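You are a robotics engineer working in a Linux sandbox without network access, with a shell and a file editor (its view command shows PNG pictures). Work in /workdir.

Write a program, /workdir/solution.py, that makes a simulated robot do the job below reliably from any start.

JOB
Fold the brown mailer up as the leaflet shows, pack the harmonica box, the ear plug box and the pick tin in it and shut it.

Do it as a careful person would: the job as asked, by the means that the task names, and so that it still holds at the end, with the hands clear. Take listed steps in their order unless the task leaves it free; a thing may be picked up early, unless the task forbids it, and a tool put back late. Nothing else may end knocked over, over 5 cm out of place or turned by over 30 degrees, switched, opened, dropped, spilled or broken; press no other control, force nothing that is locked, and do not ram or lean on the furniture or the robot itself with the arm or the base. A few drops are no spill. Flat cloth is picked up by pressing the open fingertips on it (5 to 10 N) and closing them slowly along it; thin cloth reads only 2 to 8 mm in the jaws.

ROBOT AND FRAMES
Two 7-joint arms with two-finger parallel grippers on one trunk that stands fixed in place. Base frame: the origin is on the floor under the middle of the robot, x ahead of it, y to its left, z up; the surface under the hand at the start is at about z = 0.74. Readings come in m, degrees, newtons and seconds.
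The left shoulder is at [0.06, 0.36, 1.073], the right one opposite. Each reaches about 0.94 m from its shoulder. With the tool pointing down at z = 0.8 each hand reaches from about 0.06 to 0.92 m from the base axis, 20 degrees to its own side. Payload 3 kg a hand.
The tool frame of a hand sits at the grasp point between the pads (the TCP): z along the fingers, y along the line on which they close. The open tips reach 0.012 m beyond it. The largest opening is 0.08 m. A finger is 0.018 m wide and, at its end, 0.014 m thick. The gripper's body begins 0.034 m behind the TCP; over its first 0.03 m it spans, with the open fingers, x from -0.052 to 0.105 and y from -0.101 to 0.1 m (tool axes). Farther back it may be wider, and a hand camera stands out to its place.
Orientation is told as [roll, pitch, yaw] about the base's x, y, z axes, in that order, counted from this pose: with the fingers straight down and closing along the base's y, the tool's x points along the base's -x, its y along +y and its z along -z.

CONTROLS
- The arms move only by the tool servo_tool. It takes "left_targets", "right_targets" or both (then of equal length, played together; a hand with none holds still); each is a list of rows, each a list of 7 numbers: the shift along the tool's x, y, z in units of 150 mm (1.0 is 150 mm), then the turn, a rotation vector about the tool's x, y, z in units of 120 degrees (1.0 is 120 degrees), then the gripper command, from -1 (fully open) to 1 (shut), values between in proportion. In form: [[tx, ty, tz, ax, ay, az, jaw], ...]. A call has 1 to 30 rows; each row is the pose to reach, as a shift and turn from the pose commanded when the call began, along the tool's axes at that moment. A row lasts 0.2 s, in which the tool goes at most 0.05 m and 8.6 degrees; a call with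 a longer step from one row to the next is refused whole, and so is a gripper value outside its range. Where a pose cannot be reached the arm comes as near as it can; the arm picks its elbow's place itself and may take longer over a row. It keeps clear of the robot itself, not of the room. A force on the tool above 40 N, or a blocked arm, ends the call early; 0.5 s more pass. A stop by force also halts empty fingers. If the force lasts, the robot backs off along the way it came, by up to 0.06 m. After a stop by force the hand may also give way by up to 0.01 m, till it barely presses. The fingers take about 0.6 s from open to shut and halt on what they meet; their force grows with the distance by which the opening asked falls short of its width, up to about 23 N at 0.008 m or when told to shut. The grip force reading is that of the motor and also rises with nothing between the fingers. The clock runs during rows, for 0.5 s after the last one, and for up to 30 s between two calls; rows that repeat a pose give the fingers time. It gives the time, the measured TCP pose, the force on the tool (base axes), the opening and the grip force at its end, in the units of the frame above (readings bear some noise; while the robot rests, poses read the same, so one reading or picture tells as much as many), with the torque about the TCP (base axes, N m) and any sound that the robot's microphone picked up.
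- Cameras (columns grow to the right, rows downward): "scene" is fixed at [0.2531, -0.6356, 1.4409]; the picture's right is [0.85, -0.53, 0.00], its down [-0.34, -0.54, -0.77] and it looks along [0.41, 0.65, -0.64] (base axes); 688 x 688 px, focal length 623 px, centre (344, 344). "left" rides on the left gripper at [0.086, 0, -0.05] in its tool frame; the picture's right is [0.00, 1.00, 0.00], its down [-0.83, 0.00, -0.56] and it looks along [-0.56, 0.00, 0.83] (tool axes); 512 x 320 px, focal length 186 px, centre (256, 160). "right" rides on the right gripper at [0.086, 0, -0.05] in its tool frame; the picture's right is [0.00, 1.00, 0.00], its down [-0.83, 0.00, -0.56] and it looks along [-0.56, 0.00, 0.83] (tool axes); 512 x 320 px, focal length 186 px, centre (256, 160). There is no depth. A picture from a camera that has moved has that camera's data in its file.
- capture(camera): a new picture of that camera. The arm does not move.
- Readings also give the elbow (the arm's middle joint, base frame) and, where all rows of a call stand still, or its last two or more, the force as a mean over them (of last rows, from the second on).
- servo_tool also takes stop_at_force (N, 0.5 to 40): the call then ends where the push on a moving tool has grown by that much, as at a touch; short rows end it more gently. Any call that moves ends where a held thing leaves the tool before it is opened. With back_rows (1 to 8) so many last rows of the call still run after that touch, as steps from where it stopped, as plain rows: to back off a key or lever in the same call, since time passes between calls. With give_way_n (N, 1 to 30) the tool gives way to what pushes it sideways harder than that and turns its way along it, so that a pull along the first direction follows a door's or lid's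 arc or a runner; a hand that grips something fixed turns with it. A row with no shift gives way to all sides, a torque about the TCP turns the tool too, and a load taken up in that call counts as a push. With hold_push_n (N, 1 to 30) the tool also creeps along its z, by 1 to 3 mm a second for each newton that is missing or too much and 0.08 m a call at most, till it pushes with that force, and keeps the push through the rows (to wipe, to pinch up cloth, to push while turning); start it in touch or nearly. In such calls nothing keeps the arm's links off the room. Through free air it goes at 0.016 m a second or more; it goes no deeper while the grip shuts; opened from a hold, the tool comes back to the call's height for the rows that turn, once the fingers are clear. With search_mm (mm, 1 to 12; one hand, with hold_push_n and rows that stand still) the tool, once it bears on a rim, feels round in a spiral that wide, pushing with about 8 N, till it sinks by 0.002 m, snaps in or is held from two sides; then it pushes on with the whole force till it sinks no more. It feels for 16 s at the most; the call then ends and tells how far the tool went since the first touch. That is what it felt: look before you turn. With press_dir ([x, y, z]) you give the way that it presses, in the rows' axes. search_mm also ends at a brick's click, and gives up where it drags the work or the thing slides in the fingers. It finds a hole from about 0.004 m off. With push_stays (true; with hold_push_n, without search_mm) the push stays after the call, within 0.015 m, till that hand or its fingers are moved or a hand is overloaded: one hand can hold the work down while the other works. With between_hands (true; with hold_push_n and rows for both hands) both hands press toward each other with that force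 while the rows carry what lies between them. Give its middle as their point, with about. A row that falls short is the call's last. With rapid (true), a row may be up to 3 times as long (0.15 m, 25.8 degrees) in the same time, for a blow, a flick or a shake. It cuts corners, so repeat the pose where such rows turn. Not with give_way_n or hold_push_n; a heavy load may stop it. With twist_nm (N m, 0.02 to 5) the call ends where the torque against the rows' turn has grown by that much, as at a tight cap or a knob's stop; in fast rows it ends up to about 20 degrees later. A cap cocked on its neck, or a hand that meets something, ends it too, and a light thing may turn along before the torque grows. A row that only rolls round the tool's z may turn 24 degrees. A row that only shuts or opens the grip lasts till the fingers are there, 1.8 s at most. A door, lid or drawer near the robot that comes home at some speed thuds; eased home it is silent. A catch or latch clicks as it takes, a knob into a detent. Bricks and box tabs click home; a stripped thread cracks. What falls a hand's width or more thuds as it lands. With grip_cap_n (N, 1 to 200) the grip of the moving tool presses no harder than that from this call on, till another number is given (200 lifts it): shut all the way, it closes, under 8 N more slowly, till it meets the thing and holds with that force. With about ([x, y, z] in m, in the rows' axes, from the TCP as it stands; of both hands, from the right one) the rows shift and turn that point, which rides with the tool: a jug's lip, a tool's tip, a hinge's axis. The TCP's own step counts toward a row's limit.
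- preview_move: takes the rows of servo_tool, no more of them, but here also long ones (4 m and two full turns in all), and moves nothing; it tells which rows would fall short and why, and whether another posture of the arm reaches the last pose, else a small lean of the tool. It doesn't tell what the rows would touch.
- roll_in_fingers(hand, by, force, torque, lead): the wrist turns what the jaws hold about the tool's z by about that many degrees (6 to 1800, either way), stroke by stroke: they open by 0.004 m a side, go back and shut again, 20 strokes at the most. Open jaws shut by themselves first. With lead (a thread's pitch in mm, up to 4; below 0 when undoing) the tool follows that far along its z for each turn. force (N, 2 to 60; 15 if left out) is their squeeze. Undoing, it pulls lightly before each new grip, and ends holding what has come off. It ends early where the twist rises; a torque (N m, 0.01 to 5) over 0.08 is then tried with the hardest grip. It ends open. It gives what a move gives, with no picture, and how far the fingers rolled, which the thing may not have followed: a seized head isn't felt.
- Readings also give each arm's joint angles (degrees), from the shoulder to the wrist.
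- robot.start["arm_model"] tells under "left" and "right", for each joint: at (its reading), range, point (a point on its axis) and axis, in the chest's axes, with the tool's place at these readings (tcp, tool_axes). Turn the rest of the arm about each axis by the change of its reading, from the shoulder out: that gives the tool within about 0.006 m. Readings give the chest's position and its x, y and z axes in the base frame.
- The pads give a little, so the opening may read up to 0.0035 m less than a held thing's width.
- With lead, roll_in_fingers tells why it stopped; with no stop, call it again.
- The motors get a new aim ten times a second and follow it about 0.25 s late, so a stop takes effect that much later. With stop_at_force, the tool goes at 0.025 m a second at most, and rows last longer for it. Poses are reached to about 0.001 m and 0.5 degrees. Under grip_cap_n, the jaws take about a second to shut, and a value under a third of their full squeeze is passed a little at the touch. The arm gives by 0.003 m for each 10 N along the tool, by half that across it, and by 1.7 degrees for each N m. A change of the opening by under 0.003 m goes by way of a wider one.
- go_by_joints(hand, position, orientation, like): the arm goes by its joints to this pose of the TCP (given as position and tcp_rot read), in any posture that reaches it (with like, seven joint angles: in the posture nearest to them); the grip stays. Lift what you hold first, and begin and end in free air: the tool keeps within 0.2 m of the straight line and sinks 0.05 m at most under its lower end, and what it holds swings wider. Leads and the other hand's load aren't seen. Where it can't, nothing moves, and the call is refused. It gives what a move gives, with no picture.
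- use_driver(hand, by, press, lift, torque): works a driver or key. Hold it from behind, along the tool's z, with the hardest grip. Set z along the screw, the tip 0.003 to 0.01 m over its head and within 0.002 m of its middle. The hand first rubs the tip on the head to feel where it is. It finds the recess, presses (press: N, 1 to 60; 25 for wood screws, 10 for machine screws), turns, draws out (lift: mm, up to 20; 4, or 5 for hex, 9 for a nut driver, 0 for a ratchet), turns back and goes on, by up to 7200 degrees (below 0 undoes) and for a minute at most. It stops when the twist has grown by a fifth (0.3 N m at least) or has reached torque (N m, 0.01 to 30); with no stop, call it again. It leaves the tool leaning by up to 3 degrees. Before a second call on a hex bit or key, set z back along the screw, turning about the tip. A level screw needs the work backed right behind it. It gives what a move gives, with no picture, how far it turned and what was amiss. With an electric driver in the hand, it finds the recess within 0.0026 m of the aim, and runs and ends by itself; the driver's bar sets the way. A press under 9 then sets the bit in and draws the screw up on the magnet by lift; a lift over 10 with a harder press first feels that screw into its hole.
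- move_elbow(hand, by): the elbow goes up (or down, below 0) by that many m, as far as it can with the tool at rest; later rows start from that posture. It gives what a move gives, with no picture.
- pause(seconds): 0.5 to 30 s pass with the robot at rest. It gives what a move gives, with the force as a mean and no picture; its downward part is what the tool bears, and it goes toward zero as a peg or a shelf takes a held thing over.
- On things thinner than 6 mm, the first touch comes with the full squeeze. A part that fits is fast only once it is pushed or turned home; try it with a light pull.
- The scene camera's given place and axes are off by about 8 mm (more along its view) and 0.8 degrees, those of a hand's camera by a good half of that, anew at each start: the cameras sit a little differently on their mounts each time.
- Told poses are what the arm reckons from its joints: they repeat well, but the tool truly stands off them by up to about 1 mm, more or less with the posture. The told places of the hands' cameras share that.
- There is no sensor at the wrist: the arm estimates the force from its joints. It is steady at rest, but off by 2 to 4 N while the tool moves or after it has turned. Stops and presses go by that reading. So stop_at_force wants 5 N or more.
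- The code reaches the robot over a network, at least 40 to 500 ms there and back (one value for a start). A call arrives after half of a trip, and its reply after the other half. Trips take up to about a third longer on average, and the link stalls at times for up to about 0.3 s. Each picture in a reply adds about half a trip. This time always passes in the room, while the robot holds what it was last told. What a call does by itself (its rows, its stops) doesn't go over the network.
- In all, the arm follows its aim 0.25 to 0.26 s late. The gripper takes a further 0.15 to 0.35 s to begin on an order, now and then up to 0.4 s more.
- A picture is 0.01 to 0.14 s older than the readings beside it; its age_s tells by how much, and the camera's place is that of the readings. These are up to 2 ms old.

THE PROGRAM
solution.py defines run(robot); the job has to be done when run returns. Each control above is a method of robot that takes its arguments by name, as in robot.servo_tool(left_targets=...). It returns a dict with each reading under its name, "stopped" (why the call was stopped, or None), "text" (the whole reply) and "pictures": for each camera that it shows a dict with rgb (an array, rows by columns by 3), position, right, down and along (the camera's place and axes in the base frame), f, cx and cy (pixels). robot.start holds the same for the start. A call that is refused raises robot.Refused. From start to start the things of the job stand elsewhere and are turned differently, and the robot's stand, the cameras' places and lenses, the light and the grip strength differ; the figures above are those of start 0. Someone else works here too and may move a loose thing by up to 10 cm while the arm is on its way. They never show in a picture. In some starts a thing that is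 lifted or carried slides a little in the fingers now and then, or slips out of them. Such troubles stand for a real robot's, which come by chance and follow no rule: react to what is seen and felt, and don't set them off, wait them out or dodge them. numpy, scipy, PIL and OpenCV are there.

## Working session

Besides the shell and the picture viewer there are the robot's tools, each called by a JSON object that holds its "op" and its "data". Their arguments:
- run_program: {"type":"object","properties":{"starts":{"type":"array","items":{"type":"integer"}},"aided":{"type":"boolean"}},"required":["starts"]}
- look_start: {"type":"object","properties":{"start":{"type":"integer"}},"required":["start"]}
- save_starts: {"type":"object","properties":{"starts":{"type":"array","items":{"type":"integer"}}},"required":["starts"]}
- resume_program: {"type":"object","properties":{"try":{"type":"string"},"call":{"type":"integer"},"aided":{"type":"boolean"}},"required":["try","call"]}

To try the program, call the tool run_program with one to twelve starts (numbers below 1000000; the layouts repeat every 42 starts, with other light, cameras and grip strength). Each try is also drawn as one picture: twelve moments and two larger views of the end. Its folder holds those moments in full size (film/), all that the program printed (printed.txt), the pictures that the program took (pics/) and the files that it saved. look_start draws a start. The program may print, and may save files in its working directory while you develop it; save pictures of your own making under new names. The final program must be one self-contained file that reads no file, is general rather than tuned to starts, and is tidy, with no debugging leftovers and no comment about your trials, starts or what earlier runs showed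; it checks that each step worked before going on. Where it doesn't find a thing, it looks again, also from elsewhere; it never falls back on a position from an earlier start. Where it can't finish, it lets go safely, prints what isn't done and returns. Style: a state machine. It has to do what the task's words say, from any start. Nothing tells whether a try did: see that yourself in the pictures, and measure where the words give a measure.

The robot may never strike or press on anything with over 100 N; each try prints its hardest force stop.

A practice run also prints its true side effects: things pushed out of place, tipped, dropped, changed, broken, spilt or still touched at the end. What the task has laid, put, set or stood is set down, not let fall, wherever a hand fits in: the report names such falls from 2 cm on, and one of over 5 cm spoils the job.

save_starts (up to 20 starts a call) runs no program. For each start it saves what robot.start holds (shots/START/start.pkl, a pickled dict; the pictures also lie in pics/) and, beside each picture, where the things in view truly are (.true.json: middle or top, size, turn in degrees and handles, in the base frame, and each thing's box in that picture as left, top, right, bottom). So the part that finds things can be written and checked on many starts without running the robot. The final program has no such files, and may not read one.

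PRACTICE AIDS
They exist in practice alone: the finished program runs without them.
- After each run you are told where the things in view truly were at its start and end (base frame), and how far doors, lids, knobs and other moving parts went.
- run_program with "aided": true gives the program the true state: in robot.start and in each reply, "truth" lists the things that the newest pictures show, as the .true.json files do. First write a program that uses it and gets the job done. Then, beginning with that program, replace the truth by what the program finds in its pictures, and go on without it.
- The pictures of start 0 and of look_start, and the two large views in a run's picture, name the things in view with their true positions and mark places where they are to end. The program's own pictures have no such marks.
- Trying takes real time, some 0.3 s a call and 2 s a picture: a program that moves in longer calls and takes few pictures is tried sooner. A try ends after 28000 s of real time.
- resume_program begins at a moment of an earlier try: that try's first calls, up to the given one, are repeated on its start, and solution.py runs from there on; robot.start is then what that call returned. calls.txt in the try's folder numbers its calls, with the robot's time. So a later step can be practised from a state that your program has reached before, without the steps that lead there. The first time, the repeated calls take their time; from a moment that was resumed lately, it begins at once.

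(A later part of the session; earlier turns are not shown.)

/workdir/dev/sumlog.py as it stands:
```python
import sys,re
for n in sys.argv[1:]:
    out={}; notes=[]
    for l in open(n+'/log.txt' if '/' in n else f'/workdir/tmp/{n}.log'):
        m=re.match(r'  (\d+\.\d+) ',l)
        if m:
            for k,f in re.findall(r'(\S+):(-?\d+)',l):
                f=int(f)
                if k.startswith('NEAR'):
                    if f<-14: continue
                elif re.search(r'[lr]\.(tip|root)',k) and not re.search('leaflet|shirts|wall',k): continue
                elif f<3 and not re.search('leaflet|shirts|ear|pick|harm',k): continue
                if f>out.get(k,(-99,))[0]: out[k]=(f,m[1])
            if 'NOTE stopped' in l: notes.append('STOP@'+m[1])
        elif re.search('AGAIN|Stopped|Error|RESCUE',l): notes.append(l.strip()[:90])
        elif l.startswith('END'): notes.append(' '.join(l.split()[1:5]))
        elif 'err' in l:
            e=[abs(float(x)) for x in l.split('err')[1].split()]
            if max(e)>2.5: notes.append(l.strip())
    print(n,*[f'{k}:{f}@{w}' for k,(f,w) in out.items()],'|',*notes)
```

{"op": "run_program", "data": {"starts": [73,45,51,48,68,47], "aided": true}}

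```text
start 73: the program ran to its end; ended at 87 s after 41 calls; force stops 0; side effects: none; picture: runs/056_start73/film.png
truly, at the start (base frame, m): brown mailer middle [0.488, 0.137, 0.741], turned 23.0 degrees; harmonica box middle [0.409, -0.128, 0.751], turned -128.0 degrees; brown mailer inside top [0.486, 0.141, 0.743], turned 23.0 degrees; ear plug box middle [0.288, -0.165, 0.749], turned 75.0 degrees; pick tin middle [0.514, -0.09, 0.748], turned -52.0 degrees; mailer leaflet middle [0.699, -0.225, 0.873], turned -90.0 degrees; brown mailer right outer wall middle [0.603, 0.185, 0.741], turned to -0.0 degrees (shut 90.0, open 0.0); brown mailer right back ear middle [0.554, 0.256, 0.741], turned to 0.0 degrees (shut 90.0, open 0.0); brown mailer right wall top middle [0.64, 0.201, 0.741], turned to 0.0 degrees (shut 90.0, open 0.0); brown mailer back wall middle [0.455, 0.216, 0.741], turned to -0.0 degrees (shut 90.0, open 0.0); brown mailer right front ear middle [0.619, 0.101, 0.741], turned to -0.0 degrees (shut 90.0, open 0.0); folded blue baby shirt middle [0.445, -0.295, 0.77], turned -89.0 degrees; brown mailer right inner wall middle [0.676, 0.216, 0.741], turned to 0.0 degrees (shut 90.0, open 0.0); brown mailer right lid wing middle [0.519, 0.332, 0.741], turned to 0.0 degrees (shut 90.0, open 0.0); brown mailer front wall middle [0.521, 0.059, 0.741], turned to -0.0 degrees (shut 90.0, open 0.0); folded grey baby shirt middle [0.453, -0.292, 0.75], turned -91.0 degrees
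truly, at the end (base frame, m): brown mailer middle [0.499, 0.3, 0.742], turned -45.0 degrees; harmonica box middle [0.409, -0.128, 0.751], turned -128.0 degrees; brown mailer inside top [0.502, 0.303, 0.743], turned -45.0 degrees; ear plug box middle [0.288, -0.165, 0.749], turned 75.0 degrees; pick tin middle [0.514, -0.09, 0.748], turned -52.0 degrees; brown mailer left front ear middle [0.379, 0.331, 0.773], turned to -0.0 degrees (shut 90.0, open 0.0); brown mailer front wall middle [0.454, 0.255, 0.774], turned to 65.8 degrees (shut 90.0, open 0.0); brown mailer left outer wall middle [0.411, 0.389, 0.742], turned to 0.1 degrees (shut 90.0, open 0.0); brown mailer left wall top middle [0.383, 0.417, 0.742], turned to -0.0 degrees (shut 90.0, open 0.0); brown mailer right front ear middle [0.53, 0.18, 0.773], turned to 0.0 degrees (shut 90.0, open 0.0); brown mailer left inner wall middle [0.355, 0.445, 0.742], turned to -0.0 degrees (shut 90.0, open 0.0); brown mailer left back ear middle [0.483, 0.435, 0.742], turned to 0.1 degrees (shut 90.0, open 0.0); brown mailer back wall middle [0.56, 0.361, 0.742], turned to -0.0 degrees (shut 90.0, open 0.0); brown mailer right outer wall middle [0.588, 0.212, 0.742], turned to 0.2 degrees (shut 90.0, open 0.0); brown mailer left lid wing middle [0.545, 0.493, 0.742], turned to 0.1 degrees (shut 90.0, open 0.0); brown mailer right back ear middle [0.634, 0.284, 0.742], turned to 0.3 degrees (shut 90.0, open 0.0)
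truly, parts that move: brown mailer right outer wall turns from 90 (shut) to 0 (open) degrees: -0 at the start, -0 to 0.2 on the way, 0.2 at the end; brown mailer right back ear turns from 90 (shut) to 0 (open) degrees: 0 at the start, 0 to 0.3 on the way, 0.3 at the end; brown mailer right wall top turns from 90 (shut) to 0 (open) degrees: 0 at the start, 0 to 0 on the way, -0 at the end; brown mailer back wall turns from 90 (shut) to 0 (open) degrees: -0 at the start, -0 to 0.1 on the way, -0 at the end; brown mailer right front ear turns from 90 (shut) to 0 (open) degrees: -0 at the start, -0 to -0 on the way, 0 at the end; brown mailer right inner wall turns from 90 (shut) to 0 (open) degrees: 0 at the start, 0 to 0 on the way, -0 at the end; brown mailer right lid wing turns from 90 (shut) to 0 (open) degrees: 0 at the start, 0 to 0 on the way, 0 at the end; brown mailer front wall turns from 90 (shut) to 0 (open) degrees: -0 at the start, -0 to 117.5 on the way, 65.8 at the end
Stopped at "turn the blank to the robot": a pose is out of reach.
Not done: turn the blank to the robot, slide the blank into place, crease the back wall, raise the back wall, set the back wall, fold the right front ear, fold the right back ear, fold the left front ear, fold the left back ear, straighten the back wall, roll in the left wall, roll in the right wall, fold the right wing, fold the left wing, open the lid, turn the box, pack the ear plug box, pack the pick tin, pack the harmonica box, bring the lid over, tuck the flap in, press the lid shut

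start 45: the program ran to its end; ended at 428 s after 169 calls; force stops 0; side effects: none; picture: runs/056_start45/film.png
truly, at the start (base frame, m): brown mailer middle [0.577, 0.256, 0.741], turned -110.0 degrees; harmonica box middle [0.564, -0.05, 0.751], turned -1.0 degrees; brown mailer inside top [0.581, 0.254, 0.743], turned -110.0 degrees; ear plug box middle [0.449, -0.05, 0.749], turned -106.0 degrees; pick tin middle [0.671, -0.008, 0.748], turned 79.0 degrees; brown mailer front wall middle [0.497, 0.285, 0.741], turned to -0.0 degrees (shut 90.0, open 0.0); brown mailer right inner wall middle [0.507, 0.064, 0.741], turned to 0.0 degrees (shut 90.0, open 0.0); folded blue baby shirt middle [0.595, -0.195, 0.77], turned -89.0 degrees; brown mailer right front ear middle [0.462, 0.185, 0.741], turned to -0.0 degrees (shut 90.0, open 0.0); brown mailer left front ear middle [0.535, 0.385, 0.741], turned to -0.0 degrees (shut 90.0, open 0.0); brown mailer right wall top middle [0.521, 0.101, 0.741], turned to 0.0 degrees (shut 90.0, open 0.0); folded grey baby shirt middle [0.603, -0.192, 0.75], turned -91.0 degrees; brown mailer right outer wall middle [0.534, 0.138, 0.741], turned to -0.0 degrees (shut 90.0, open 0.0); brown mailer left outer wall middle [0.62, 0.373, 0.741], turned to -0.0 degrees (shut 90.0, open 0.0); brown mailer right back ear middle [0.62, 0.127, 0.741], turned to 0.0 degrees (shut 90.0, open 0.0); brown mailer left wall top middle [0.634, 0.411, 0.741], turned to 0.0 degrees (shut 90.0, open 0.0)
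truly, at the end (base frame, m): brown mailer middle [0.491, 0.339, 0.741], turned -90.0 degrees; harmonica box middle [0.564, -0.05, 0.751], turned -1.0 degrees; brown mailer inside top [0.495, 0.339, 0.743], turned -90.0 degrees; ear plug box middle [0.449, -0.05, 0.749], turned -106.0 degrees; pick tin middle [0.671, -0.008, 0.748], turned 79.0 degrees; brown mailer tuck flap middle [0.554, 0.339, 0.942], turned to 0.4 degrees (shut 90.0, open 0.0); brown mailer right lid wing middle [0.55, 0.235, 0.86], turned to -1.0 degrees (shut 90.0, open 0.0); brown mailer lid middle [0.549, 0.339, 0.862], turned to 0.8 degrees (shut 90.0, open 0.0); brown mailer left lid wing middle [0.549, 0.443, 0.86], turned to -1.1 degrees (shut 90.0, open 0.0); brown mailer right wall top middle [0.491, 0.254, 0.816], turned to 69.5 degrees (shut 90.0, open 0.0); brown mailer left wall top middle [0.491, 0.424, 0.815], turned to 89.1 degrees (shut 90.0, open 0.0); brown mailer right inner wall middle [0.491, 0.257, 0.781], turned to 109.3 degrees (shut 90.0, open 0.0); brown mailer right outer wall middle [0.491, 0.25, 0.778], turned to 89.9 degrees (shut 90.0, open 0.0); brown mailer left inner wall middle [0.491, 0.42, 0.779], turned to 90.3 degrees (shut 90.0, open 0.0); brown mailer left outer wall middle [0.491, 0.427, 0.778], turned to 89.6 degrees (shut 90.0, open 0.0); brown mailer left back ear middle [0.521, 0.424, 0.778], turned to 89.4 degrees (shut 90.0, open 0.0)
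truly, parts that move: brown mailer front wall turns from 90 (shut) to 0 (open) degrees: -0 at the start, -0 to 118.5 on the way, 89.7 at the end; brown mailer right inner wall turns from 90 (shut) to 0 (open) degrees: 0 at the start, -1.4 to 110.6 on the way, 109.3 at the end; brown mailer right front ear turns from 90 (shut) to 0 (open) degrees: -0 at the start, -0 to 150.5 on the way, 89.5 at the end; brown mailer left front ear turns from 90 (shut) to 0 (open) degrees: -0 at the start, -0 to 147.7 on the way, 89.4 at the end; brown mailer right wall top turns from 90 (shut) to 0 (open) degrees: 0 at the start, -1.5 to 98.1 on the way, 69.5 at the end; brown mailer right outer wall turns from 90 (shut) to 0 (open) degrees: -0 at the start, -2 to 90.3 on the way, 89.9 at the end; brown mailer left outer wall turns from 90 (shut) to 0 (open) degrees: -0 at the start, -3.8 to 90.3 on the way, 89.6 at the end; brown mailer right back ear turns from 90 (shut) to 0 (open) degrees: 0 at the start, -42.6 to 141 on the way, 88.7 at the end
Stopped at "roll in the right wall": the tab of the right wall has not clicked home.
Not done: roll in the right wall, fold the right wing, fold the left wing, open the lid, turn the box, pack the ear plug box, pack the pick tin, pack the harmonica box, bring the lid over, tuck the flap in, press the lid shut

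start 51: the program ran to its end; ended at 675 s after 283 calls; force stops 0; side effects: none; picture: runs/056_start51/film.png
truly, at the start (base frame, m): brown mailer middle [0.57, 0.158, 0.741], turned -63.0 degrees; harmonica box middle [0.65, -0.136, 0.751], turned -178.0 degrees; brown mailer inside top [0.574, 0.16, 0.743], turned -63.0 degrees; ear plug box middle [0.527, -0.108, 0.749], turned 51.0 degrees; pick tin middle [0.755, -0.039, 0.748], turned -159.0 degrees; brown mailer left front ear middle [0.447, 0.216, 0.741], turned to -0.0 degrees (shut 90.0, open 0.0); brown mailer left outer wall middle [0.514, 0.27, 0.741], turned to -0.0 degrees (shut 90.0, open 0.0); brown mailer left wall top middle [0.496, 0.306, 0.741], turned to 0.0 degrees (shut 90.0, open 0.0); brown mailer front wall middle [0.494, 0.12, 0.741], turned to -0.0 degrees (shut 90.0, open 0.0); brown mailer left inner wall middle [0.478, 0.34, 0.741], turned to 0.0 degrees (shut 90.0, open 0.0); brown mailer left back ear middle [0.597, 0.291, 0.741], turned to 0.0 degrees (shut 90.0, open 0.0); brown mailer back wall middle [0.647, 0.197, 0.741], turned to -0.0 degrees (shut 90.0, open 0.0); brown mailer right front ear middle [0.543, 0.025, 0.741], turned to -0.0 degrees (shut 90.0, open 0.0); folded blue baby shirt middle [0.645, -0.295, 0.77], turned -89.0 degrees; brown mailer left lid wing middle [0.674, 0.327, 0.741], turned to 0.0 degrees (shut 90.0, open 0.0); brown mailer right inner wall middle [0.662, -0.024, 0.741], turned to 0.0 degrees (shut 90.0, open 0.0)
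truly, at the end (base frame, m): brown mailer lid middle [0.552, 0.191, 0.812], turned to 91.9 degrees (shut 90.0, open 0.0); brown mailer front wall middle [0.548, 0.141, 0.778], turned to 89.5 degrees (shut 90.0, open 0.0); brown mailer tuck flap middle [0.549, 0.144, 0.777], turned to 87.8 degrees (shut 90.0, open 0.0); brown mailer left wall top middle [0.467, 0.197, 0.815], turned to 87.4 degrees (shut 90.0, open 0.0); brown mailer back wall middle [0.556, 0.238, 0.778], turned to 90.9 degrees (shut 90.0, open 0.0); brown mailer right wall top middle [0.637, 0.183, 0.815], turned to 85.4 degrees (shut 90.0, open 0.0); brown mailer left lid wing middle [0.477, 0.199, 0.786], turned to 93.2 degrees (shut 90.0, open 0.0); brown mailer right inner wall middle [0.633, 0.184, 0.779], turned to 94.0 degrees (shut 90.0, open 0.0); brown mailer left inner wall middle [0.471, 0.197, 0.779], turned to 92.0 degrees (shut 90.0, open 0.0); brown mailer right outer wall middle [0.641, 0.183, 0.778], turned to 89.6 degrees (shut 90.0, open 0.0); brown mailer left outer wall middle [0.464, 0.197, 0.778], turned to 89.6 degrees (shut 90.0, open 0.0); brown mailer left front ear middle [0.465, 0.169, 0.777], turned to 89.4 degrees (shut 90.0, open 0.0); folded blue baby shirt middle [0.645, -0.295, 0.77], turned -89.0 degrees; folded grey baby shirt middle [0.653, -0.292, 0.75], turned -91.0 degrees; mailer leaflet middle [0.899, -0.225, 0.873], turned -90.0 degrees
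truly, parts that move: brown mailer left front ear turns from 90 (shut) to 0 (open) degrees: -0 at the start, -0 to 152.5 on the way, 89.4 at the end; brown mailer left outer wall turns from 90 (shut) to 0 (open) degrees: -0 at the start, -2.1 to 90.3 on the way, 89.6 at the end; brown mailer left wall top turns from 90 (shut) to 0 (open) degrees: 0 at the start, -2.9 to 99.7 on the way, 87.4 at the end; brown mailer front wall turns from 90 (shut) to 0 (open) degrees: -0 at the start, -0 to 118.1 on the way, 89.5 at the end; brown mailer left inner wall turns from 90 (shut) to 0 (open) degrees: 0 at the start, -2.8 to 111.7 on the way, 92 at the end; brown mailer left back ear turns from 90 (shut) to 0 (open) degrees: 0 at the start, -41.1 to 149.3 on the way, 89.4 at the end; brown mailer back wall turns from 90 (shut) to 0 (open) degrees: -0 at the start, -0 to 151.7 on the way, 90.9 at the end; brown mailer right front ear turns from 90 (shut) to 0 (open) degrees: -0 at the start, -0 to 151.9 on the way, 89.4 at the end
The mailer is folded, packed and shut.

start 48: the program ran to its end; ended at 491 s after 172 calls; force stops 1, the hardest at 40 N; side effects: none; picture: runs/056_start48/film.png
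truly, at the start (base frame, m): brown mailer middle [0.496, 0.014, 0.741], turned -73.0 degrees; harmonica box middle [0.347, -0.28, 0.751], turned 94.0 degrees; brown mailer inside top [0.5, 0.015, 0.743], turned -73.0 degrees; ear plug box middle [0.353, -0.172, 0.749], turned -97.0 degrees; pick tin middle [0.604, -0.243, 0.748], turned 113.0 degrees; folded blue baby shirt middle [0.495, -0.395, 0.77], turned -89.0 degrees; folded grey baby shirt middle [0.503, -0.392, 0.75], turned -91.0 degrees; brown mailer left back ear middle [0.545, 0.14, 0.741], turned to 0.0 degrees (shut 90.0, open 0.0); brown mailer left lid wing middle [0.627, 0.162, 0.741], turned to 0.0 degrees (shut 90.0, open 0.0); brown mailer back wall middle [0.578, 0.039, 0.741], turned to -0.0 degrees (shut 90.0, open 0.0); brown mailer lid middle [0.658, 0.063, 0.741], turned to -0.0 degrees (shut 90.0, open 0.0); brown mailer left outer wall middle [0.459, 0.134, 0.741], turned to -0.0 degrees (shut 90.0, open 0.0); brown mailer tuck flap middle [0.735, 0.087, 0.741], turned to -0.0 degrees (shut 90.0, open 0.0); brown mailer left wall top middle [0.448, 0.172, 0.741], turned to 0.0 degrees (shut 90.0, open 0.0); mailer leaflet middle [0.747, -0.312, 0.873], turned -91.0 degrees; brown mailer right back ear middle [0.607, -0.064, 0.741], turned to 0.0 degrees (shut 90.0, open 0.0)
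truly, at the end (base frame, m): brown mailer middle [0.438, 0.238, 0.741], turned -80.0 degrees; harmonica box middle [0.347, -0.28, 0.751], turned 94.0 degrees; brown mailer inside top [0.442, 0.239, 0.743], turned -80.0 degrees; ear plug box middle [0.353, -0.172, 0.749], turned -97.0 degrees; pick tin middle [0.604, -0.243, 0.748], turned 113.0 degrees; brown mailer tuck flap middle [0.505, 0.25, 0.941], turned to -5.9 degrees (shut 90.0, open 0.0); brown mailer lid middle [0.496, 0.248, 0.862], turned to 0.5 degrees (shut 90.0, open 0.0); brown mailer right inner wall middle [0.468, 0.068, 0.815], turned to 2.9 degrees (shut 90.0, open 0.0); brown mailer right lid wing middle [0.514, 0.146, 0.86], turned to -1.1 degrees (shut 90.0, open 0.0); brown mailer left lid wing middle [0.478, 0.351, 0.86], turned to -1.1 degrees (shut 90.0, open 0.0); brown mailer left wall top middle [0.423, 0.322, 0.815], turned to 84.6 degrees (shut 90.0, open 0.0); brown mailer front wall middle [0.389, 0.23, 0.778], turned to 89.4 degrees (shut 90.0, open 0.0); brown mailer right wall top middle [0.464, 0.087, 0.781], turned to 26.3 degrees (shut 90.0, open 0.0); brown mailer right front ear middle [0.425, 0.147, 0.777], turned to 81.9 degrees (shut 90.0, open 0.0); brown mailer left inner wall middle [0.424, 0.318, 0.78], turned to 94.8 degrees (shut 90.0, open 0.0); brown mailer left outer wall middle [0.422, 0.325, 0.778], turned to 89.6 degrees (shut 90.0, open 0.0)
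truly, parts that move: brown mailer left back ear turns from 90 (shut) to 0 (open) degrees: 0 at the start, -43.8 to 141.2 on the way, 89.4 at the end; brown mailer left lid wing turns from 90 (shut) to 0 (open) degrees: 0 at the start, -1.5 to 1.4 on the way, -1.1 at the end; brown mailer back wall turns from 90 (shut) to 0 (open) degrees: -0 at the start, -0 to 152.4 on the way, 85.2 at the end; brown mailer lid turns from 90 (shut) to 0 (open) degrees: -0 at the start, -0.3 to 5.2 on the way, 0.5 at the end; brown mailer left outer wall turns from 90 (shut) to 0 (open) degrees: -0 at the start, -1.8 to 90.3 on the way, 89.6 at the end; brown mailer tuck flap turns from 90 (shut) to 0 (open) degrees: -0 at the start, -6.6 to -0 on the way, -5.9 at the end; brown mailer left wall top turns from 90 (shut) to 0 (open) degrees: 0 at the start, -3.5 to 97.2 on the way, 84.6 at the end; brown mailer right back ear turns from 90 (shut) to 0 (open) degrees: 0 at the start, -43.8 to 146.5 on the way, 84.1 at the end
Stopped at "roll in the right wall": it did not work in 2 tries.
Not done: roll in the right wall, fold the right wing, fold the left wing, open the lid, turn the box, pack the ear plug box, pack the pick tin, pack the harmonica box, bring the lid over, tuck the flap in, press the lid shut

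start 68: the program ran to its end; ended at 436 s after 171 calls; force stops 0; side effects: none; picture: runs/056_start68/film.png
truly, at the start (base frame, m): brown mailer middle [0.526, 0.107, 0.741], turned -97.0 degrees; harmonica box middle [0.563, -0.174, 0.751], turned 1.0 degrees; brown mailer inside top [0.53, 0.107, 0.743], turned -97.0 degrees; ear plug box middle [0.407, -0.073, 0.749], turned 174.0 degrees; pick tin middle [0.414, -0.187, 0.748], turned 18.0 degrees; folded blue baby shirt middle [0.545, -0.345, 0.77], turned -89.0 degrees; folded grey baby shirt middle [0.553, -0.342, 0.75], turned -91.0 degrees; mailer leaflet middle [0.785, -0.27, 0.873], turned -87.0 degrees; brown mailer left outer wall middle [0.542, 0.231, 0.741], turned to -0.0 degrees (shut 90.0, open 0.0); brown mailer right inner wall middle [0.501, -0.095, 0.741], turned to 0.0 degrees (shut 90.0, open 0.0); brown mailer left wall top middle [0.547, 0.271, 0.741], turned to 0.0 degrees (shut 90.0, open 0.0); brown mailer left back ear middle [0.623, 0.203, 0.741], turned to 0.0 degrees (shut 90.0, open 0.0); brown mailer left inner wall middle [0.552, 0.31, 0.741], turned to 0.0 degrees (shut 90.0, open 0.0); brown mailer left front ear middle [0.456, 0.224, 0.741], turned to -0.0 degrees (shut 90.0, open 0.0); brown mailer right wall top middle [0.506, -0.056, 0.741], turned to 0.0 degrees (shut 90.0, open 0.0); brown mailer back wall middle [0.611, 0.097, 0.741], turned to -0.0 degrees (shut 90.0, open 0.0)
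truly, at the end (base frame, m): brown mailer middle [0.478, 0.222, 0.741], turned -91.0 degrees; harmonica box middle [0.563, -0.174, 0.751], turned 1.0 degrees; brown mailer inside top [0.482, 0.222, 0.743], turned -91.0 degrees; ear plug box middle [0.407, -0.073, 0.749], turned 174.0 degrees; pick tin middle [0.414, -0.187, 0.748], turned 18.0 degrees; brown mailer tuck flap middle [0.54, 0.221, 0.942], turned to 0.7 degrees (shut 90.0, open 0.0); brown mailer right lid wing middle [0.534, 0.117, 0.86], turned to -1.1 degrees (shut 90.0, open 0.0); brown mailer lid middle [0.535, 0.221, 0.862], turned to 0.6 degrees (shut 90.0, open 0.0); brown mailer left lid wing middle [0.537, 0.325, 0.86], turned to -1.1 degrees (shut 90.0, open 0.0); brown mailer right wall top middle [0.477, 0.137, 0.816], turned to 69.5 degrees (shut 90.0, open 0.0); brown mailer left wall top middle [0.479, 0.307, 0.815], turned to 83.3 degrees (shut 90.0, open 0.0); brown mailer right inner wall middle [0.477, 0.14, 0.781], turned to 109.1 degrees (shut 90.0, open 0.0); brown mailer right outer wall middle [0.477, 0.133, 0.778], turned to 89.9 degrees (shut 90.0, open 0.0); brown mailer left front ear middle [0.451, 0.307, 0.777], turned to 89.4 degrees (shut 90.0, open 0.0); brown mailer right back ear middle [0.507, 0.136, 0.778], turned to 89.5 degrees (shut 90.0, open 0.0); brown mailer left inner wall middle [0.479, 0.303, 0.78], turned to 96.1 degrees (shut 90.0, open 0.0)
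truly, parts that move: brown mailer left outer wall turns from 90 (shut) to 0 (open) degrees: -0 at the start, -2.5 to 90 on the way, 89.6 at the end; brown mailer right inner wall turns from 90 (shut) to 0 (open) degrees: 0 at the start, -1.4 to 111 on the way, 109.1 at the end; brown mailer left wall top turns from 90 (shut) to 0 (open) degrees: 0 at the start, -4.2 to 98.1 on the way, 83.3 at the end; brown mailer left back ear turns from 90 (shut) to 0 (open) degrees: 0 at the start, -43.8 to 143.9 on the way, 89.4 at the end; brown mailer left inner wall turns from 90 (shut) to 0 (open) degrees: 0 at the start, -4.1 to 110.2 on the way, 96.1 at the end; brown mailer left front ear turns from 90 (shut) to 0 (open) degrees: -0 at the start, -0 to 149.8 on the way, 89.4 at the end; brown mailer right wall top turns from 90 (shut) to 0 (open) degrees: 0 at the start, -1.5 to 99.4 on the way, 69.5 at the end; brown mailer back wall turns from 90 (shut) to 0 (open) degrees: -0 at the start, -0 to 152.4 on the way, 85.8 at the end
Stopped at "roll in the right wall": the tab of the right wall has not clicked home.
Not done: roll in the right wall, fold the right wing, fold the left wing, open the lid, turn the box, pack the ear plug box, pack the pick tin, pack the harmonica box, bring the lid over, tuck the flap in, press the lid shut

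start 47: the program ran to its end; ended at 456 s after 189 calls; force stops 3, the hardest at 43 N; side effects: none; picture: runs/056_start47/film.png
truly, at the start (base frame, m): brown mailer middle [0.601, 0.226, 0.741], turned 20.0 degrees; harmonica box middle [0.469, 0.011, 0.751], turned 160.0 degrees; brown mailer inside top [0.6, 0.229, 0.743], turned 20.0 degrees; ear plug box middle [0.364, -0.003, 0.749], turned 67.0 degrees; pick tin middle [0.568, 0.006, 0.748], turned 112.0 degrees; brown mailer left back ear middle [0.473, 0.269, 0.741], turned to 0.0 degrees (shut 90.0, open 0.0); brown mailer left lid wing middle [0.447, 0.349, 0.741], turned to 0.0 degrees (shut 90.0, open 0.0); brown mailer left outer wall middle [0.484, 0.183, 0.741], turned to -0.0 degrees (shut 90.0, open 0.0); brown mailer left wall top middle [0.446, 0.17, 0.741], turned to 0.0 degrees (shut 90.0, open 0.0); brown mailer back wall middle [0.572, 0.306, 0.741], turned to -0.0 degrees (shut 90.0, open 0.0); brown mailer lid middle [0.544, 0.385, 0.741], turned to -0.0 degrees (shut 90.0, open 0.0); brown mailer left inner wall middle [0.41, 0.157, 0.741], turned to 0.0 degrees (shut 90.0, open 0.0); folded blue baby shirt middle [0.495, -0.195, 0.77], turned -89.0 degrees; brown mailer tuck flap middle [0.516, 0.461, 0.741], turned to -0.0 degrees (shut 90.0, open 0.0); folded grey baby shirt middle [0.503, -0.192, 0.75], turned -91.0 degrees; brown mailer left front ear middle [0.529, 0.111, 0.741], turned to -0.0 degrees (shut 90.0, open 0.0)
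truly, at the end (base frame, m): brown mailer middle [0.475, 0.357, 0.741], turned -90.0 degrees; harmonica box middle [0.469, 0.011, 0.751], turned 160.0 degrees; brown mailer inside top [0.479, 0.357, 0.743], turned -90.0 degrees; ear plug box middle [0.364, -0.003, 0.749], turned 67.0 degrees; pick tin middle [0.568, 0.006, 0.748], turned 112.0 degrees; brown mailer tuck flap middle [0.537, 0.356, 0.942], turned to 0.6 degrees (shut 90.0, open 0.0); brown mailer left lid wing middle [0.533, 0.46, 0.86], turned to -1.2 degrees (shut 90.0, open 0.0); brown mailer lid middle [0.532, 0.357, 0.862], turned to 0.8 degrees (shut 90.0, open 0.0); brown mailer right lid wing middle [0.533, 0.253, 0.86], turned to -1.0 degrees (shut 90.0, open 0.0); brown mailer left wall top middle [0.475, 0.442, 0.815], turned to 74.1 degrees (shut 90.0, open 0.0); brown mailer left inner wall middle [0.475, 0.438, 0.781], turned to 105.2 degrees (shut 90.0, open 0.0); brown mailer left front ear middle [0.44, 0.442, 0.78], turned to 89.6 degrees (shut 90.0, open 0.0); brown mailer right front ear middle [0.439, 0.266, 0.78], turned to 74.7 degrees (shut 90.0, open 0.0); brown mailer left outer wall middle [0.475, 0.445, 0.778], turned to 89.8 degrees (shut 90.0, open 0.0); brown mailer left back ear middle [0.505, 0.442, 0.778], turned to 89.4 degrees (shut 90.0, open 0.0); brown mailer right back ear middle [0.505, 0.268, 0.778], turned to 80.7 degrees (shut 90.0, open 0.0)
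truly, parts that move: brown mailer left back ear turns from 90 (shut) to 0 (open) degrees: 0 at the start, -41.4 to 144.5 on the way, 89.4 at the end; brown mailer left lid wing turns from 90 (shut) to 0 (open) degrees: 0 at the start, -1.5 to 0.8 on the way, -1.2 at the end; brown mailer left outer wall turns from 90 (shut) to 0 (open) degrees: -0 at the start, -3.2 to 90.3 on the way, 89.8 at the end; brown mailer left wall top turns from 90 (shut) to 0 (open) degrees: 0 at the start, -3.3 to 99.2 on the way, 74.1 at the end; brown mailer back wall turns from 90 (shut) to 0 (open) degrees: -0 at the start, -0 to 151.8 on the way, 85.6 at the end; brown mailer lid turns from 90 (shut) to 0 (open) degrees: -0 at the start, -0.4 to 8 on the way, 0.8 at the end; brown mailer left inner wall turns from 90 (shut) to 0 (open) degrees: 0 at the start, -3.3 to 111 on the way, 105.2 at the end; brown mailer tuck flap turns from 90 (shut) to 0 (open) degrees: -0 at the start, -0 to 0.7 on the way, 0.6 at the end
Stopped at "roll in the left wall": a hand is blocked.
Not done: roll in the left wall, roll in the right wall, fold the right wing, fold the left wing, open the lid, turn the box, pack the ear plug box, pack the pick tin, pack the harmonica box, bring the lid over, tuck the flap in, press the lid shut
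```

```bash
cd /workdir; python3 dev/sumlog.py runs/056_* | cut -c1-700; grep -v "^  [0-9]" runs/056_start51/log.txt | cut -c1-130
```

```text
runs/056_start45 | loc #16 q=0.51/262 v2 0.1s moved 2 1 0 err 2.6 2.4 0.1 loc #22 q=0.54/235 v2 0.1s moved 1 -1 1 err 0.3 2.6 0.9 loc #28 q=0.55/418 v2 0.2s moved 3 1 0 err 2.6 3.4 -0.0 loc #30 q=0.55/417 v2 0.2s moved -0 -0 -0 err 2.5 3.3 -0.0 STOP@10.3 loc #89 q=0.47/682 v2 0.3s moved 0 -4 -0 err 1.1 -3.6 0.5 STOP@14.12 loc #154 q=0.44/499 v2 0.3s moved 6 -1 0 err 6.0 -1.2 0.1 RESCUE pose STOP@15.15 Stopped at "roll in the right wall": the tab of the right wall has not clicked home. FW=90 BW=85 LID=1 TF=0
runs/056_start47 | AGAIN make room at the front edge survey AGAIN pry up the front wall False RESCUE angle RESCUE angle AGAIN fold the left back ear False RESCUE angle STOP@14.11 STOP@14.13 STOP@14.14 STOP@14.17 STOP@14.22 STOP@14.23 STOP@14.24 Stopped at "roll in the left wall": a hand is blocked. FW=79 BW=86 LID=1 TF=1
runs/056_start48 | loc #28 q=0.61/485 v2 0.2s moved 1 0 1 err 0.0 2.8 0.7 loc #30 q=0.61/485 v2 0.2s moved 0 -0 -0 err 0.0 2.7 0.7 loc #47 q=0.51/941 v2 0.4s moved -0 1 -0 err 1.2 2.6 0.5 STOP@7.6 STOP@10.3 RESCUE angle RESCUE angle loc #158 q=0.41/444 v2 0.8s moved 4 4 0 err 3.0 3.8 0.6 AGAIN roll in the right wall False loc #169 q=0.41/450 v2 0.7s moved -0 1 0 err 2.6 3.4 0.6 RESCUE angle AGAIN roll in the right wall False Stopped at "roll in the right wall": it did not work in 2 tries. FW=89 BW=85 LID=0 TF=-6
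runs/056_start51 | loc #30 q=0.52/488 v2 0.2s moved -0 -0 -0 err -0.0 3.2 0.5 loc #54 q=0.36/502 v2 0.8s moved -14 -8 0 err -4.9 -0.1 1.4 STOP@10.3 loc #89 q=0.46/717 v2 0.3s moved -1 -8 -1 err 0.1 -6.1 -0.2 RESCUE pose RESCUE angle RESCUE angle loc #154 q=0.43/504 v2 0.3s moved 4 -0 -0 err 3.2 -3.2 -0.1 STOP@15.15 loc #169 q=0.40/510 v2 0.9s moved 1 -2 0 err 4.1 -3.8 0.3 loc #180 q=0.55/450 v2 0.2s moved -0 4 -0 err 1.0 3.4 0.5 loc #252 q=0.55/768 v2 0.3s moved 1 -4 0 err 2.5 -3.0 0.3 loc #262 q=0.45/798 v2 0.3s moved -1 -2 -0 err 1.2 -4.2 0.3 loc #269 q=0.47/332 v2 0.8s moved -3 -3 -0 err -1.1 -3.2 -0.2 loc #274 q=0.43/447 v2 0.3s moved -2 -5 0 err -1.3 -3.7 -0.0 loc #281 q=0.43/671 v2 0.5
runs/056_start68 | loc #47 q=0.49/884 v2 0.3s moved -3 1 -0 err -3.1 -0.2 -0.2 RESCUE angle loc #97 q=0.38/612 v2 0.9s moved 1 -2 -0 err 0.1 -3.1 0.1 RESCUE angle STOP@14.11 STOP@15.16 Stopped at "roll in the right wall": the tab of the right wall has not clicked home. FW=89 BW=86 LID=1 TF=1
runs/056_start73 | Stopped at "turn the blank to the robot": a pose is out of reach. FW=66 BW=-0 LID=0 LFE=-0
-- 0 survey #0
  survey 571.2 159.4 27.0 true 570.0 158.0 27.0 corner [444. 420.] {'e': '528 -105 51', 'p': '761 -33 17', 'h': '652 -133 2'}
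-- 1 make room at the front edge #10
-- 2 pry up the front wall #10
  loc #16 q=0.56/410 v2 0.2s moved -0 0 -0 err 0.8 1.7 -0.2
  loc #22 q=0.51/359 v2 0.2s moved 2 1 1 err -0.5 2.0 0.5
  meas FW=11 (32/49) true 11
-- 3 fold the front wall #22
  loc #28 q=0.53/488 v2 0.2s moved 2 1 1 err 0.0 2.3 0.5
  meas FW=67 (72/127) true 67
-- 4 turn the blank to the robot #28
-- 5 slide the blank into place #28
  loc #30 q=0.52/488 v2 0.2s moved -0 -0 -0 err -0.0 3.2 0.5
  meas FW=67 (73/127) true 67
  loc #37 q=0.40/829 v2 1.1s moved 1 -2 0 err 1.5 0.8 0.3
-- 6 crease the back wall #37
  loc #47 q=0.41/911 v2 1.2s moved -2 2 0 err -0.9 0.4 0.4
  meas BW=28 (19/84) true 27
-- 7 raise the back wall #47
  loc #54 q=0.36/502 v2 0.8s moved -14 -8 0 err -4.9 -0.1 1.4
  loc #59 q=0.52/692 v2 0.3s moved 5 2 -1 err 0.4 1.5 0.1
  meas BW=74 (31/55) true 74
-- 8 set the back wall #59
  loc #66 q=0.50/346 v2 0.2s moved -2 -2 0 err 1.5 -1.3 0.6
  meas BW=92 (13/19) true 90
-- 9 fold the right front ear #66
  loc #69 q=0.47/522 v2 0.3s moved 0 0 -0 err 0.8 -1.2 0.5
  meas FW=63 (76/120) true 63
  loc #75 q=0.53/630 v2 0.3s moved 1 2 0 err 1.2 1.0 -0.1
  loc #81 q=0.40/578 v2 0.9s moved 3 2 1 err 1.7 0.8 0.6
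  meas RFE=93 (30/54) true 89
-- 10 fold the right back ear #81
  loc #89 q=0.46/717 v2 0.3s moved -1 -8 -1 err 0.1 -6.1 -0.2
  RESCUE pose
  meas RBE=81 (31/93) true 145
  RESCUE angle
-- 11 fold the left front ear #89
  loc #92 q=0.48/767 v2 0.3s moved 1 0 -0 err 1.7 1.3 -0.1
  meas FW=86 (47/92) true 86
  loc #98 q=0.41/621 v2 0.9s moved 1 -4 0 err 1.7 -2.3 0.2
  loc #104 q=0.33/529 v2 0.9s moved 2 -0 -0 err 1.1 -1.5 -0.2
  meas LFE=89 (36/52) true 90
-- 12 fold the left back ear #104
  loc #111 q=0.41/679 v2 1.1s moved 1 -1 -0 err 1.2 -1.4 0.6
  meas LBE=87 (35/72) true 149
  RESCUE angle
-- 13 straighten the back wall #111
  loc #117 q=0.42/633 v2 1.0s moved -0 4 0 err 1.1 1.6 -0.4
  meas BW=91 (19/41) true 90
-- 14 roll in the left wall #117
  loc #128 q=0.36/643 v2 1.0s moved -3 0 0 err 1.4 1.0 -0.0
  meas LO=89 (31/70) true 85
-- 15 roll in the right wall #137
  loc #141 q=0.47/493 v2 0.2s moved 1 -2 0 err 2.1 -0.8 0.1
  meas FW=87 (19/40) true 87
  loc #154 q=0.43/504 v2 0.3s moved 4 -0 -0 err 3.2 -3.2 -0.1
  meas RO=84 (40/74) true 84
-- 16 fold the right wing #165
  loc #169 q=0.40/510 v2 0.9s moved 1 -2 0 err 4.1 -3.8 0.3
  loc #176 q=0.49/311 v2 0.2s moved -2 4 0 err 1.4 -0.9 0.7
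  meas RW=84 (15/72) true 92
-- 17 fold the left wing #176
  loc #180 q=0.55/450 v2 0.2s moved -0 4 -0 err 1.0 3.4 0.5
  meas FW=87 (54/97) true 87
  loc #186 q=0.52/521 v2 0.3s moved 1 -1 0 err 1.5 1.4 0.6
  loc #193 q=0.49/387 v2 0.2s moved 2 -1 -1 err 1.6 1.7 0.1
  meas LW=93 (39/64) true 95
-- 18 open the lid #193
  loc #202 q=0.51/693 v2 0.3s moved -1 -1 0 err 1.4 0.1 0.2
  meas LID=-68 (6/39) true -73
-- 19 turn the box #202
  loc #205 q=0.49/602 v2 0.3s moved 4 -1 1 err 1.3 -1.2 0.5
-- 20 pack the ear plug box #208
  thing ear plug box 528 -107 50 true 527 -108 749 51 0
  thing ear plug box 531 -107 51 true 527 -108 749 51 0
  thing ear plug box 531 -108 51 true 527 -108 749 51 0
  loc #220 q=0.55/881 v2 0.3s moved 0 3 -0 err 1.6 1.4 0.3
  thing ear plug box 539 203 86 true 537 201 857 85 0
  thing ear plug box 539 207 84 true 538 205 752 85 0
-- 21 pack the pick tin #224
  thing pick tin 757 -36 20 true 755 -39 748 -159 0
  thing pick tin 762 -40 20 true 755 -39 748 -159 0
  thing pick tin 764 -39 20 true 755 -39 748 -159 0
  loc #236 q=0.57/877 v2 0.4s moved 0 -0 -0 err 1.8 1.2 0.3
  thing pick tin 588 202 84 true 586 194 857 -96 0
  thing pick tin 587 198 85 true 586 195 751 -95 0
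-- 22 pack the harmonica box #240
  thing harmonica box 652 -134 2 true 650 -136 751 -178 0
  thing harmonica box 655 -139 3 true 650 -136 751 -178 0
  thing harmonica box 654 -139 2 true 650 -136 751 -178 0
  loc #252 q=0.55/768 v2 0.3s moved 1 -4 0 err 2.5 -3.0 0.3
  thing harmonica box 557 192 175 true 555 196 853 175 0
  thing harmonica box 560 188 176 true 557 191 772 175 0
-- 23 bring the lid over #256
  loc #262 q=0.45/798 v2 0.3s moved -1 -2 -0 err 1.2 -4.2 0.3
  loc #269 q=0.47/332 v2 0.8s moved -3 -3 -0 err -1.1 -3.2 -0.2
  meas LID=47 (1/18) true 42
-- 24 tuck the flap in #269
  loc #274 q=0.43/447 v2 0.3s moved -2 -5 0 err -1.3 -3.7 -0.0
  meas TF=100 (38/162) true 103
-- 25 press the lid shut #274
  loc #281 q=0.43/671 v2 0.5s moved -1 1 1 err -0.0 -2.7 0.5
  meas FW=90 (65/175) true 90
  loc #283 q=0.43/672 v2 0.3s moved 0 -0 -0 err -0.0 -2.8 0.5
  meas LID=93 (16/76) true 92
The mailer is folded, packed and shut.
END FW=90 BW=91 LID=92 TF=88 LFE=89 LBE=89 LW=93 LO=90 LT=87 LI=92 RFE=89 RBE=89 RW=92 RO=90 RT=85 RI=94
```

```bash
cd /workdir && for n in 45 68 51; do echo "== $n"; awk '/^-- 15/{p=1} /^-- 16/{p=0} p' runs/056_start$n/log.txt | tail -n +13 | cut -c1-150; done; echo == 47;  awk '/^-- 13/{p=1} p' runs/056_start47/log.txt | cut -c1-170
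```

```text
== 45
  15.10 #149 t=378 l3 R0  | 489 343 0 15
  15.11 #150 t=380 L3[-3 -2 14] r0 RO=16 RT=11 RI=10 | 489 337 0 0
  15.12 #151 t=384 l3[-2 -2 13] R34 RFE=89 RBE=89 RO=85 RT=7 RI=6 | 489 338 0 0
  15.13 #152 t=386 L3[-4 0 12] r34 FW=90
  loc #154 q=0.44/499 v2 0.3s moved 6 -1 0 err 6.0 -1.2 0.1
  RESCUE pose
  meas RO=83 (23/68) true 85
  15.14 #155 t=392 l3[-2 0 11] R34 RO=90 RT=98 RI=13 | 490 338 0 0
  15.15 #156 t=396 l3 R23 RT=86 RI=74 | 490 340 1 0 NOTE stopped in row 16 (right hand): the held thing left the tool
  15.16 #157 t=399 L3[-1 4 15] R21 RT=93 RI=70 | 491 340 0 0
  15.17 #158 t=405 l3[-1 3 17] R9[-1 -2 -8] RT=74 RI=106 | 491 339 0 1
  15.18 #159 t=407 l3[0 1 14] R14 RI=100 | 491 339 0 0
  15.19 #160 t=408 l3[1 1 13] R14  | 491 338 0 0
  15.20 #161 t=409 l3[1 2 12] R9[-0 -7 13] RT=69 RI=111 | 491 339 0 0
  15.21 #162 t=411 l3[1 3 13] R9[-3 -10 22] 
  15.22 #163 t=412 l3[2 3 12] R9[-5 -12 28] 
  15.23 #164 t=413 l3[1 3 12] R9[-7 -14 33] 
  15.24 #165 t=414 l3[2 3 12] R9[-7 -14 34] 
  15.25 #166 t=417 l3[-1 2 13] R30 
Stopped at "roll in the right wall": the tab of the right wall has not clicked home.
Not done: roll in the right wall, fold the right wing, fold the left wing, open the lid, turn the box, pack the ear plug box, pack the pick tin, pack 
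  15.26 #167 t=421 L51 r30 
  15.27 #168 t=424 L60 r30 
  15.28 #169 t=428 l60 R40 
END FW=90 BW=85 LID=1 TF=0 LFE=89 LBE=89 LW=-1 LO=90 LT=89 LI=90 RFE=90 RBE=89 RW=-1 RO=90 RT=70 RI=109
== 68
  15.10 #151 t=385 l3 R0 RO=-2 | 476 227 -1 16
  15.11 #152 t=387 L3[-4 2 17] r0 RO=16 RT=10 RI=9 | 476 222 -1 0
  15.12 #153 t=392 l3[-3 0 18] R34 RFE=88 RO=84 RI=6
  15.13 #154 t=393 L3[-4 3 17] r34 FW=90
  loc #156 q=0.53/428 v2 0.2s moved 1 2 0 err -0.4 0.4 0.2
  meas RO=84 (46/68) true 84
  15.14 #157 t=399 l3[-4 1 15] R34 RBE=90 RO=90 RT=99 RI=17
  15.15 #158 t=404 l3[-5 3 15] R20 RT=97 RI=66 | 477 223 0 0
  15.16 #159 t=407 l3 R11 RT=69 RI=106 | 477 222 -1 0 NOTE stopped in row 11 (right hand): the held thing left the tool
  15.17 #160 t=411 L3[-5 6 14] R9 RI=111 | 476 221 -1 0
  15.18 #161 t=413 l3[-6 8 23] R10 RT=74 RI=107 | 477 222 -1 0
  15.19 #162 t=416 l3[-3 4 13] R14 RT=69 | 478 222 -1 0
  15.20 #163 t=417 l3[-0 5 13] R9[-1 -4 7] RI=110 | 479 223 -1 0
  15.21 #164 t=419 l3[-1 5 12] R9[-4 -7 18] 
  15.22 #165 t=420 l3[-0 5 12] R9[-5 -8 24]  | 479 223 0 0
  15.23 #166 t=421 l3[0 5 12] R9[-6 -9 28] 
  15.24 #167 t=422 l3[0 5 11] R9[-8 -10 32] 
  15.25 #168 t=426 l3[-1 4 12] R30  | 478 222 -1 0
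Stopped at "roll in the right wall": the tab of the right wall has not clicked home.
Not done: roll in the right wall, fold the right wing, fold the left wing, open the lid, turn the box, pack the ear plug box, pack the pick tin, pack 
  15.26 #169 t=429 L50 r30 
  15.27 #170 t=432 L60 r30 
  15.28 #171 t=436 l60 R40 
END FW=89 BW=86 LID=1 TF=1 LFE=89 LBE=89 LW=-1 LO=90 LT=83 LI=96 RFE=90 RBE=90 RW=-1 RO=90 RT=70 RI=109
== 51
  15.10 #149 t=382 l3 R0 RO=-2 | 539 252 0 15
  15.11 #150 t=385 L3[-3 3 17] r0 RO=14 RT=11 RI=10 | 540 247 0 0
  15.12 #151 t=389 l3[-2 3 14] R34 RO=83 RI=6 | 540 248 1 0
  15.13 #152 t=390 L3[-4 3 16] r34 FW=90 | 540 248 0 0
  loc #154 q=0.43/504 v2 0.3s moved 4 -0 -0 err 3.2 -3.2 -0.1
  meas RO=84 (40/74) true 84
  15.14 #155 t=397 l3[-2 2 16] R35[-1 2 7] RBE=90 RO=90 RT=100 RI=20
  15.15 #156 t=402 l3 R21 RI=65 | 540 247 0 0 NOTE stopped in row 16 (right hand): the held thing left the tool
  15.16 #157 t=403 L3[-2 2 16] R21 
  15.17 #158 t=409 l3[-2 1 18] R9[-3 6 -7] RT=70 RI=110 | 540 246 0 1
  15.18 #159 t=410 l3[-2 -1 18] R13 RI=102 | 540 246 0 0
  15.19 #160 t=412 l3[-2 -1 18] R14 RT=73 RI=100
  15.20 #161 t=414 l3[-3 -2 16] R9[-0 1 12] RI=108
  15.21 #162 t=415 l3[-2 -2 17] R9[-3 -1 20] 
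  15.22 #163 t=416 l3[-3 -1 16] R9[-5 -3 26]  | 541 246 0 0
  15.23 #164 t=417 l3[-2 -1 15] R9[-6 -4 29] RT=81 RI=99 NOTE heard: click
  15.24 #165 t=421 l3[-2 -2 17] R30 RT=86 RI=93
== 47
-- 13 straighten the back wall #154
  13.1 #155 t=381 L0 r3[2 -2 10]  | 474 355 0 0
  13.2 #156 t=384 L0 r3[2 -1 11] BW=91
  13.3 #157 t=387 L0 r3[1 -2 12]  | 474 356 0 0
  13.4 #158 t=390 L0 r3[2 0 11] 
  loc #160 q=0.45/603 v2 0.3s moved 0 1 -0 err 1.0 0.4 -0.1
  meas BW=90 (19/31) true 90
-- 14 roll in the left wall #160
  14.1 #161 t=392 l0 R3[1 -1 12] 
  14.2 #162 t=393 l0 R3[2 -1 12] 
  14.3 #163 t=394 L0 r3[1 -1 12] 
  14.4 #164 t=396 L0 r3[0 -2 12] 
  14.5 #165 t=398 l0 R3 FW=82 BW=87 RO=11 | 472 351 0 16
  14.6 #166 t=400 L0 r3 LO=-3 LT=-3 LI=-3 | 472 349 0 16
  14.7 #167 t=402 l0 R3[0 0 14] FW=87 LO=16 LT=10 LI=10 RO=0 | 473 356 0 0
  14.8 #168 t=406 L34 r3[0 -0 13] LBE=88 LO=84 LI=6
  14.9 #169 t=407 l34 R3[1 -0 11] FW=90
  loc #171 q=0.40/612 v2 0.9s moved -2 -0 0 err 0.3 0.3 0.2
  meas LO=85 (38/71) true 84
  14.10 #172 t=414 L34 r3[-1 -2 11] LFE=90 LO=90 LT=99 LI=21
  14.11 #173 t=418 L34 r3 LT=92 LI=61 NOTE stopped in row 16 (left hand): the held thing left the tool
  14.12 #174 t=420 L17 R3[1 -1 14] LT=80 LI=87
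  14.13 #175 t=423 L23 r3 LT=74 LI=92 | 473 357 0 1 NOTE stopped in row 8 (left hand): the held thing left the tool
  14.14 #176 t=424 L20 R3 LT=70 LI=108 | 474 356 0 1 NOTE stopped in row 4 (left hand): the held thing left the tool
  14.15 #177 t=428 L9 R3[1 -1 14] LI=111 | 473 358 0 2
  14.16 #178 t=431 L14 r3[4 1 14] LT=73 LI=99 | 473 357 0 0
  14.17 #179 t=432 L13 r3  | 473 356 0 0 NOTE stopped in row 2 (left hand): the held thing left the tool
  14.18 #180 t=434 L9 R3[2 1 11] LI=110
  14.19 #181 t=435 L9[-3 -3 8] r3[2 1 11] LT=70
  14.20 #182 t=436 L9[-6 -3 24] r3[3 2 11] 
  14.21 #183 t=437 L9[-9 -3 35] r3[3 3 10] 
  14.22 #184 t=438 L9 r3  | 474 356 0 0 NOTE stopped in row 2 (left hand): the force on the tool passed its limit at 40 N 
  14.23 #185 t=441 L9 R3  NOTE stopped in row 11 (left hand): the force on the tool passed its limit at 42 N 
  14.24 #186 t=444 L9[-0 0 7] R3[3 4 6] LT=72 | 475 357 0 0 NOTE stopped in row 11 (left hand): the force on the tool passed its limit at 43 N 
Stopped at "roll in the left wall": a hand is blocked.
Not done: roll in the left wall, roll in the right wall, fold the right wing, fold the left wing, open the lid, turn the box, pack the ear plug box, pack the pick tin, pa
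  14.25 #187 t=447 l9 R50 FW=87
  14.26 #188 t=453 L19 r50 FW=79
  14.27 #189 t=456 l19 R60 LI=105
END FW=79 BW=86 LID=1 TF=1 LFE=90 LBE=89 LW=-1 LO=90 LT=74 LI=105 RFE=75 RBE=81 RW=-1 RO=0 RT=1 RI=0
```

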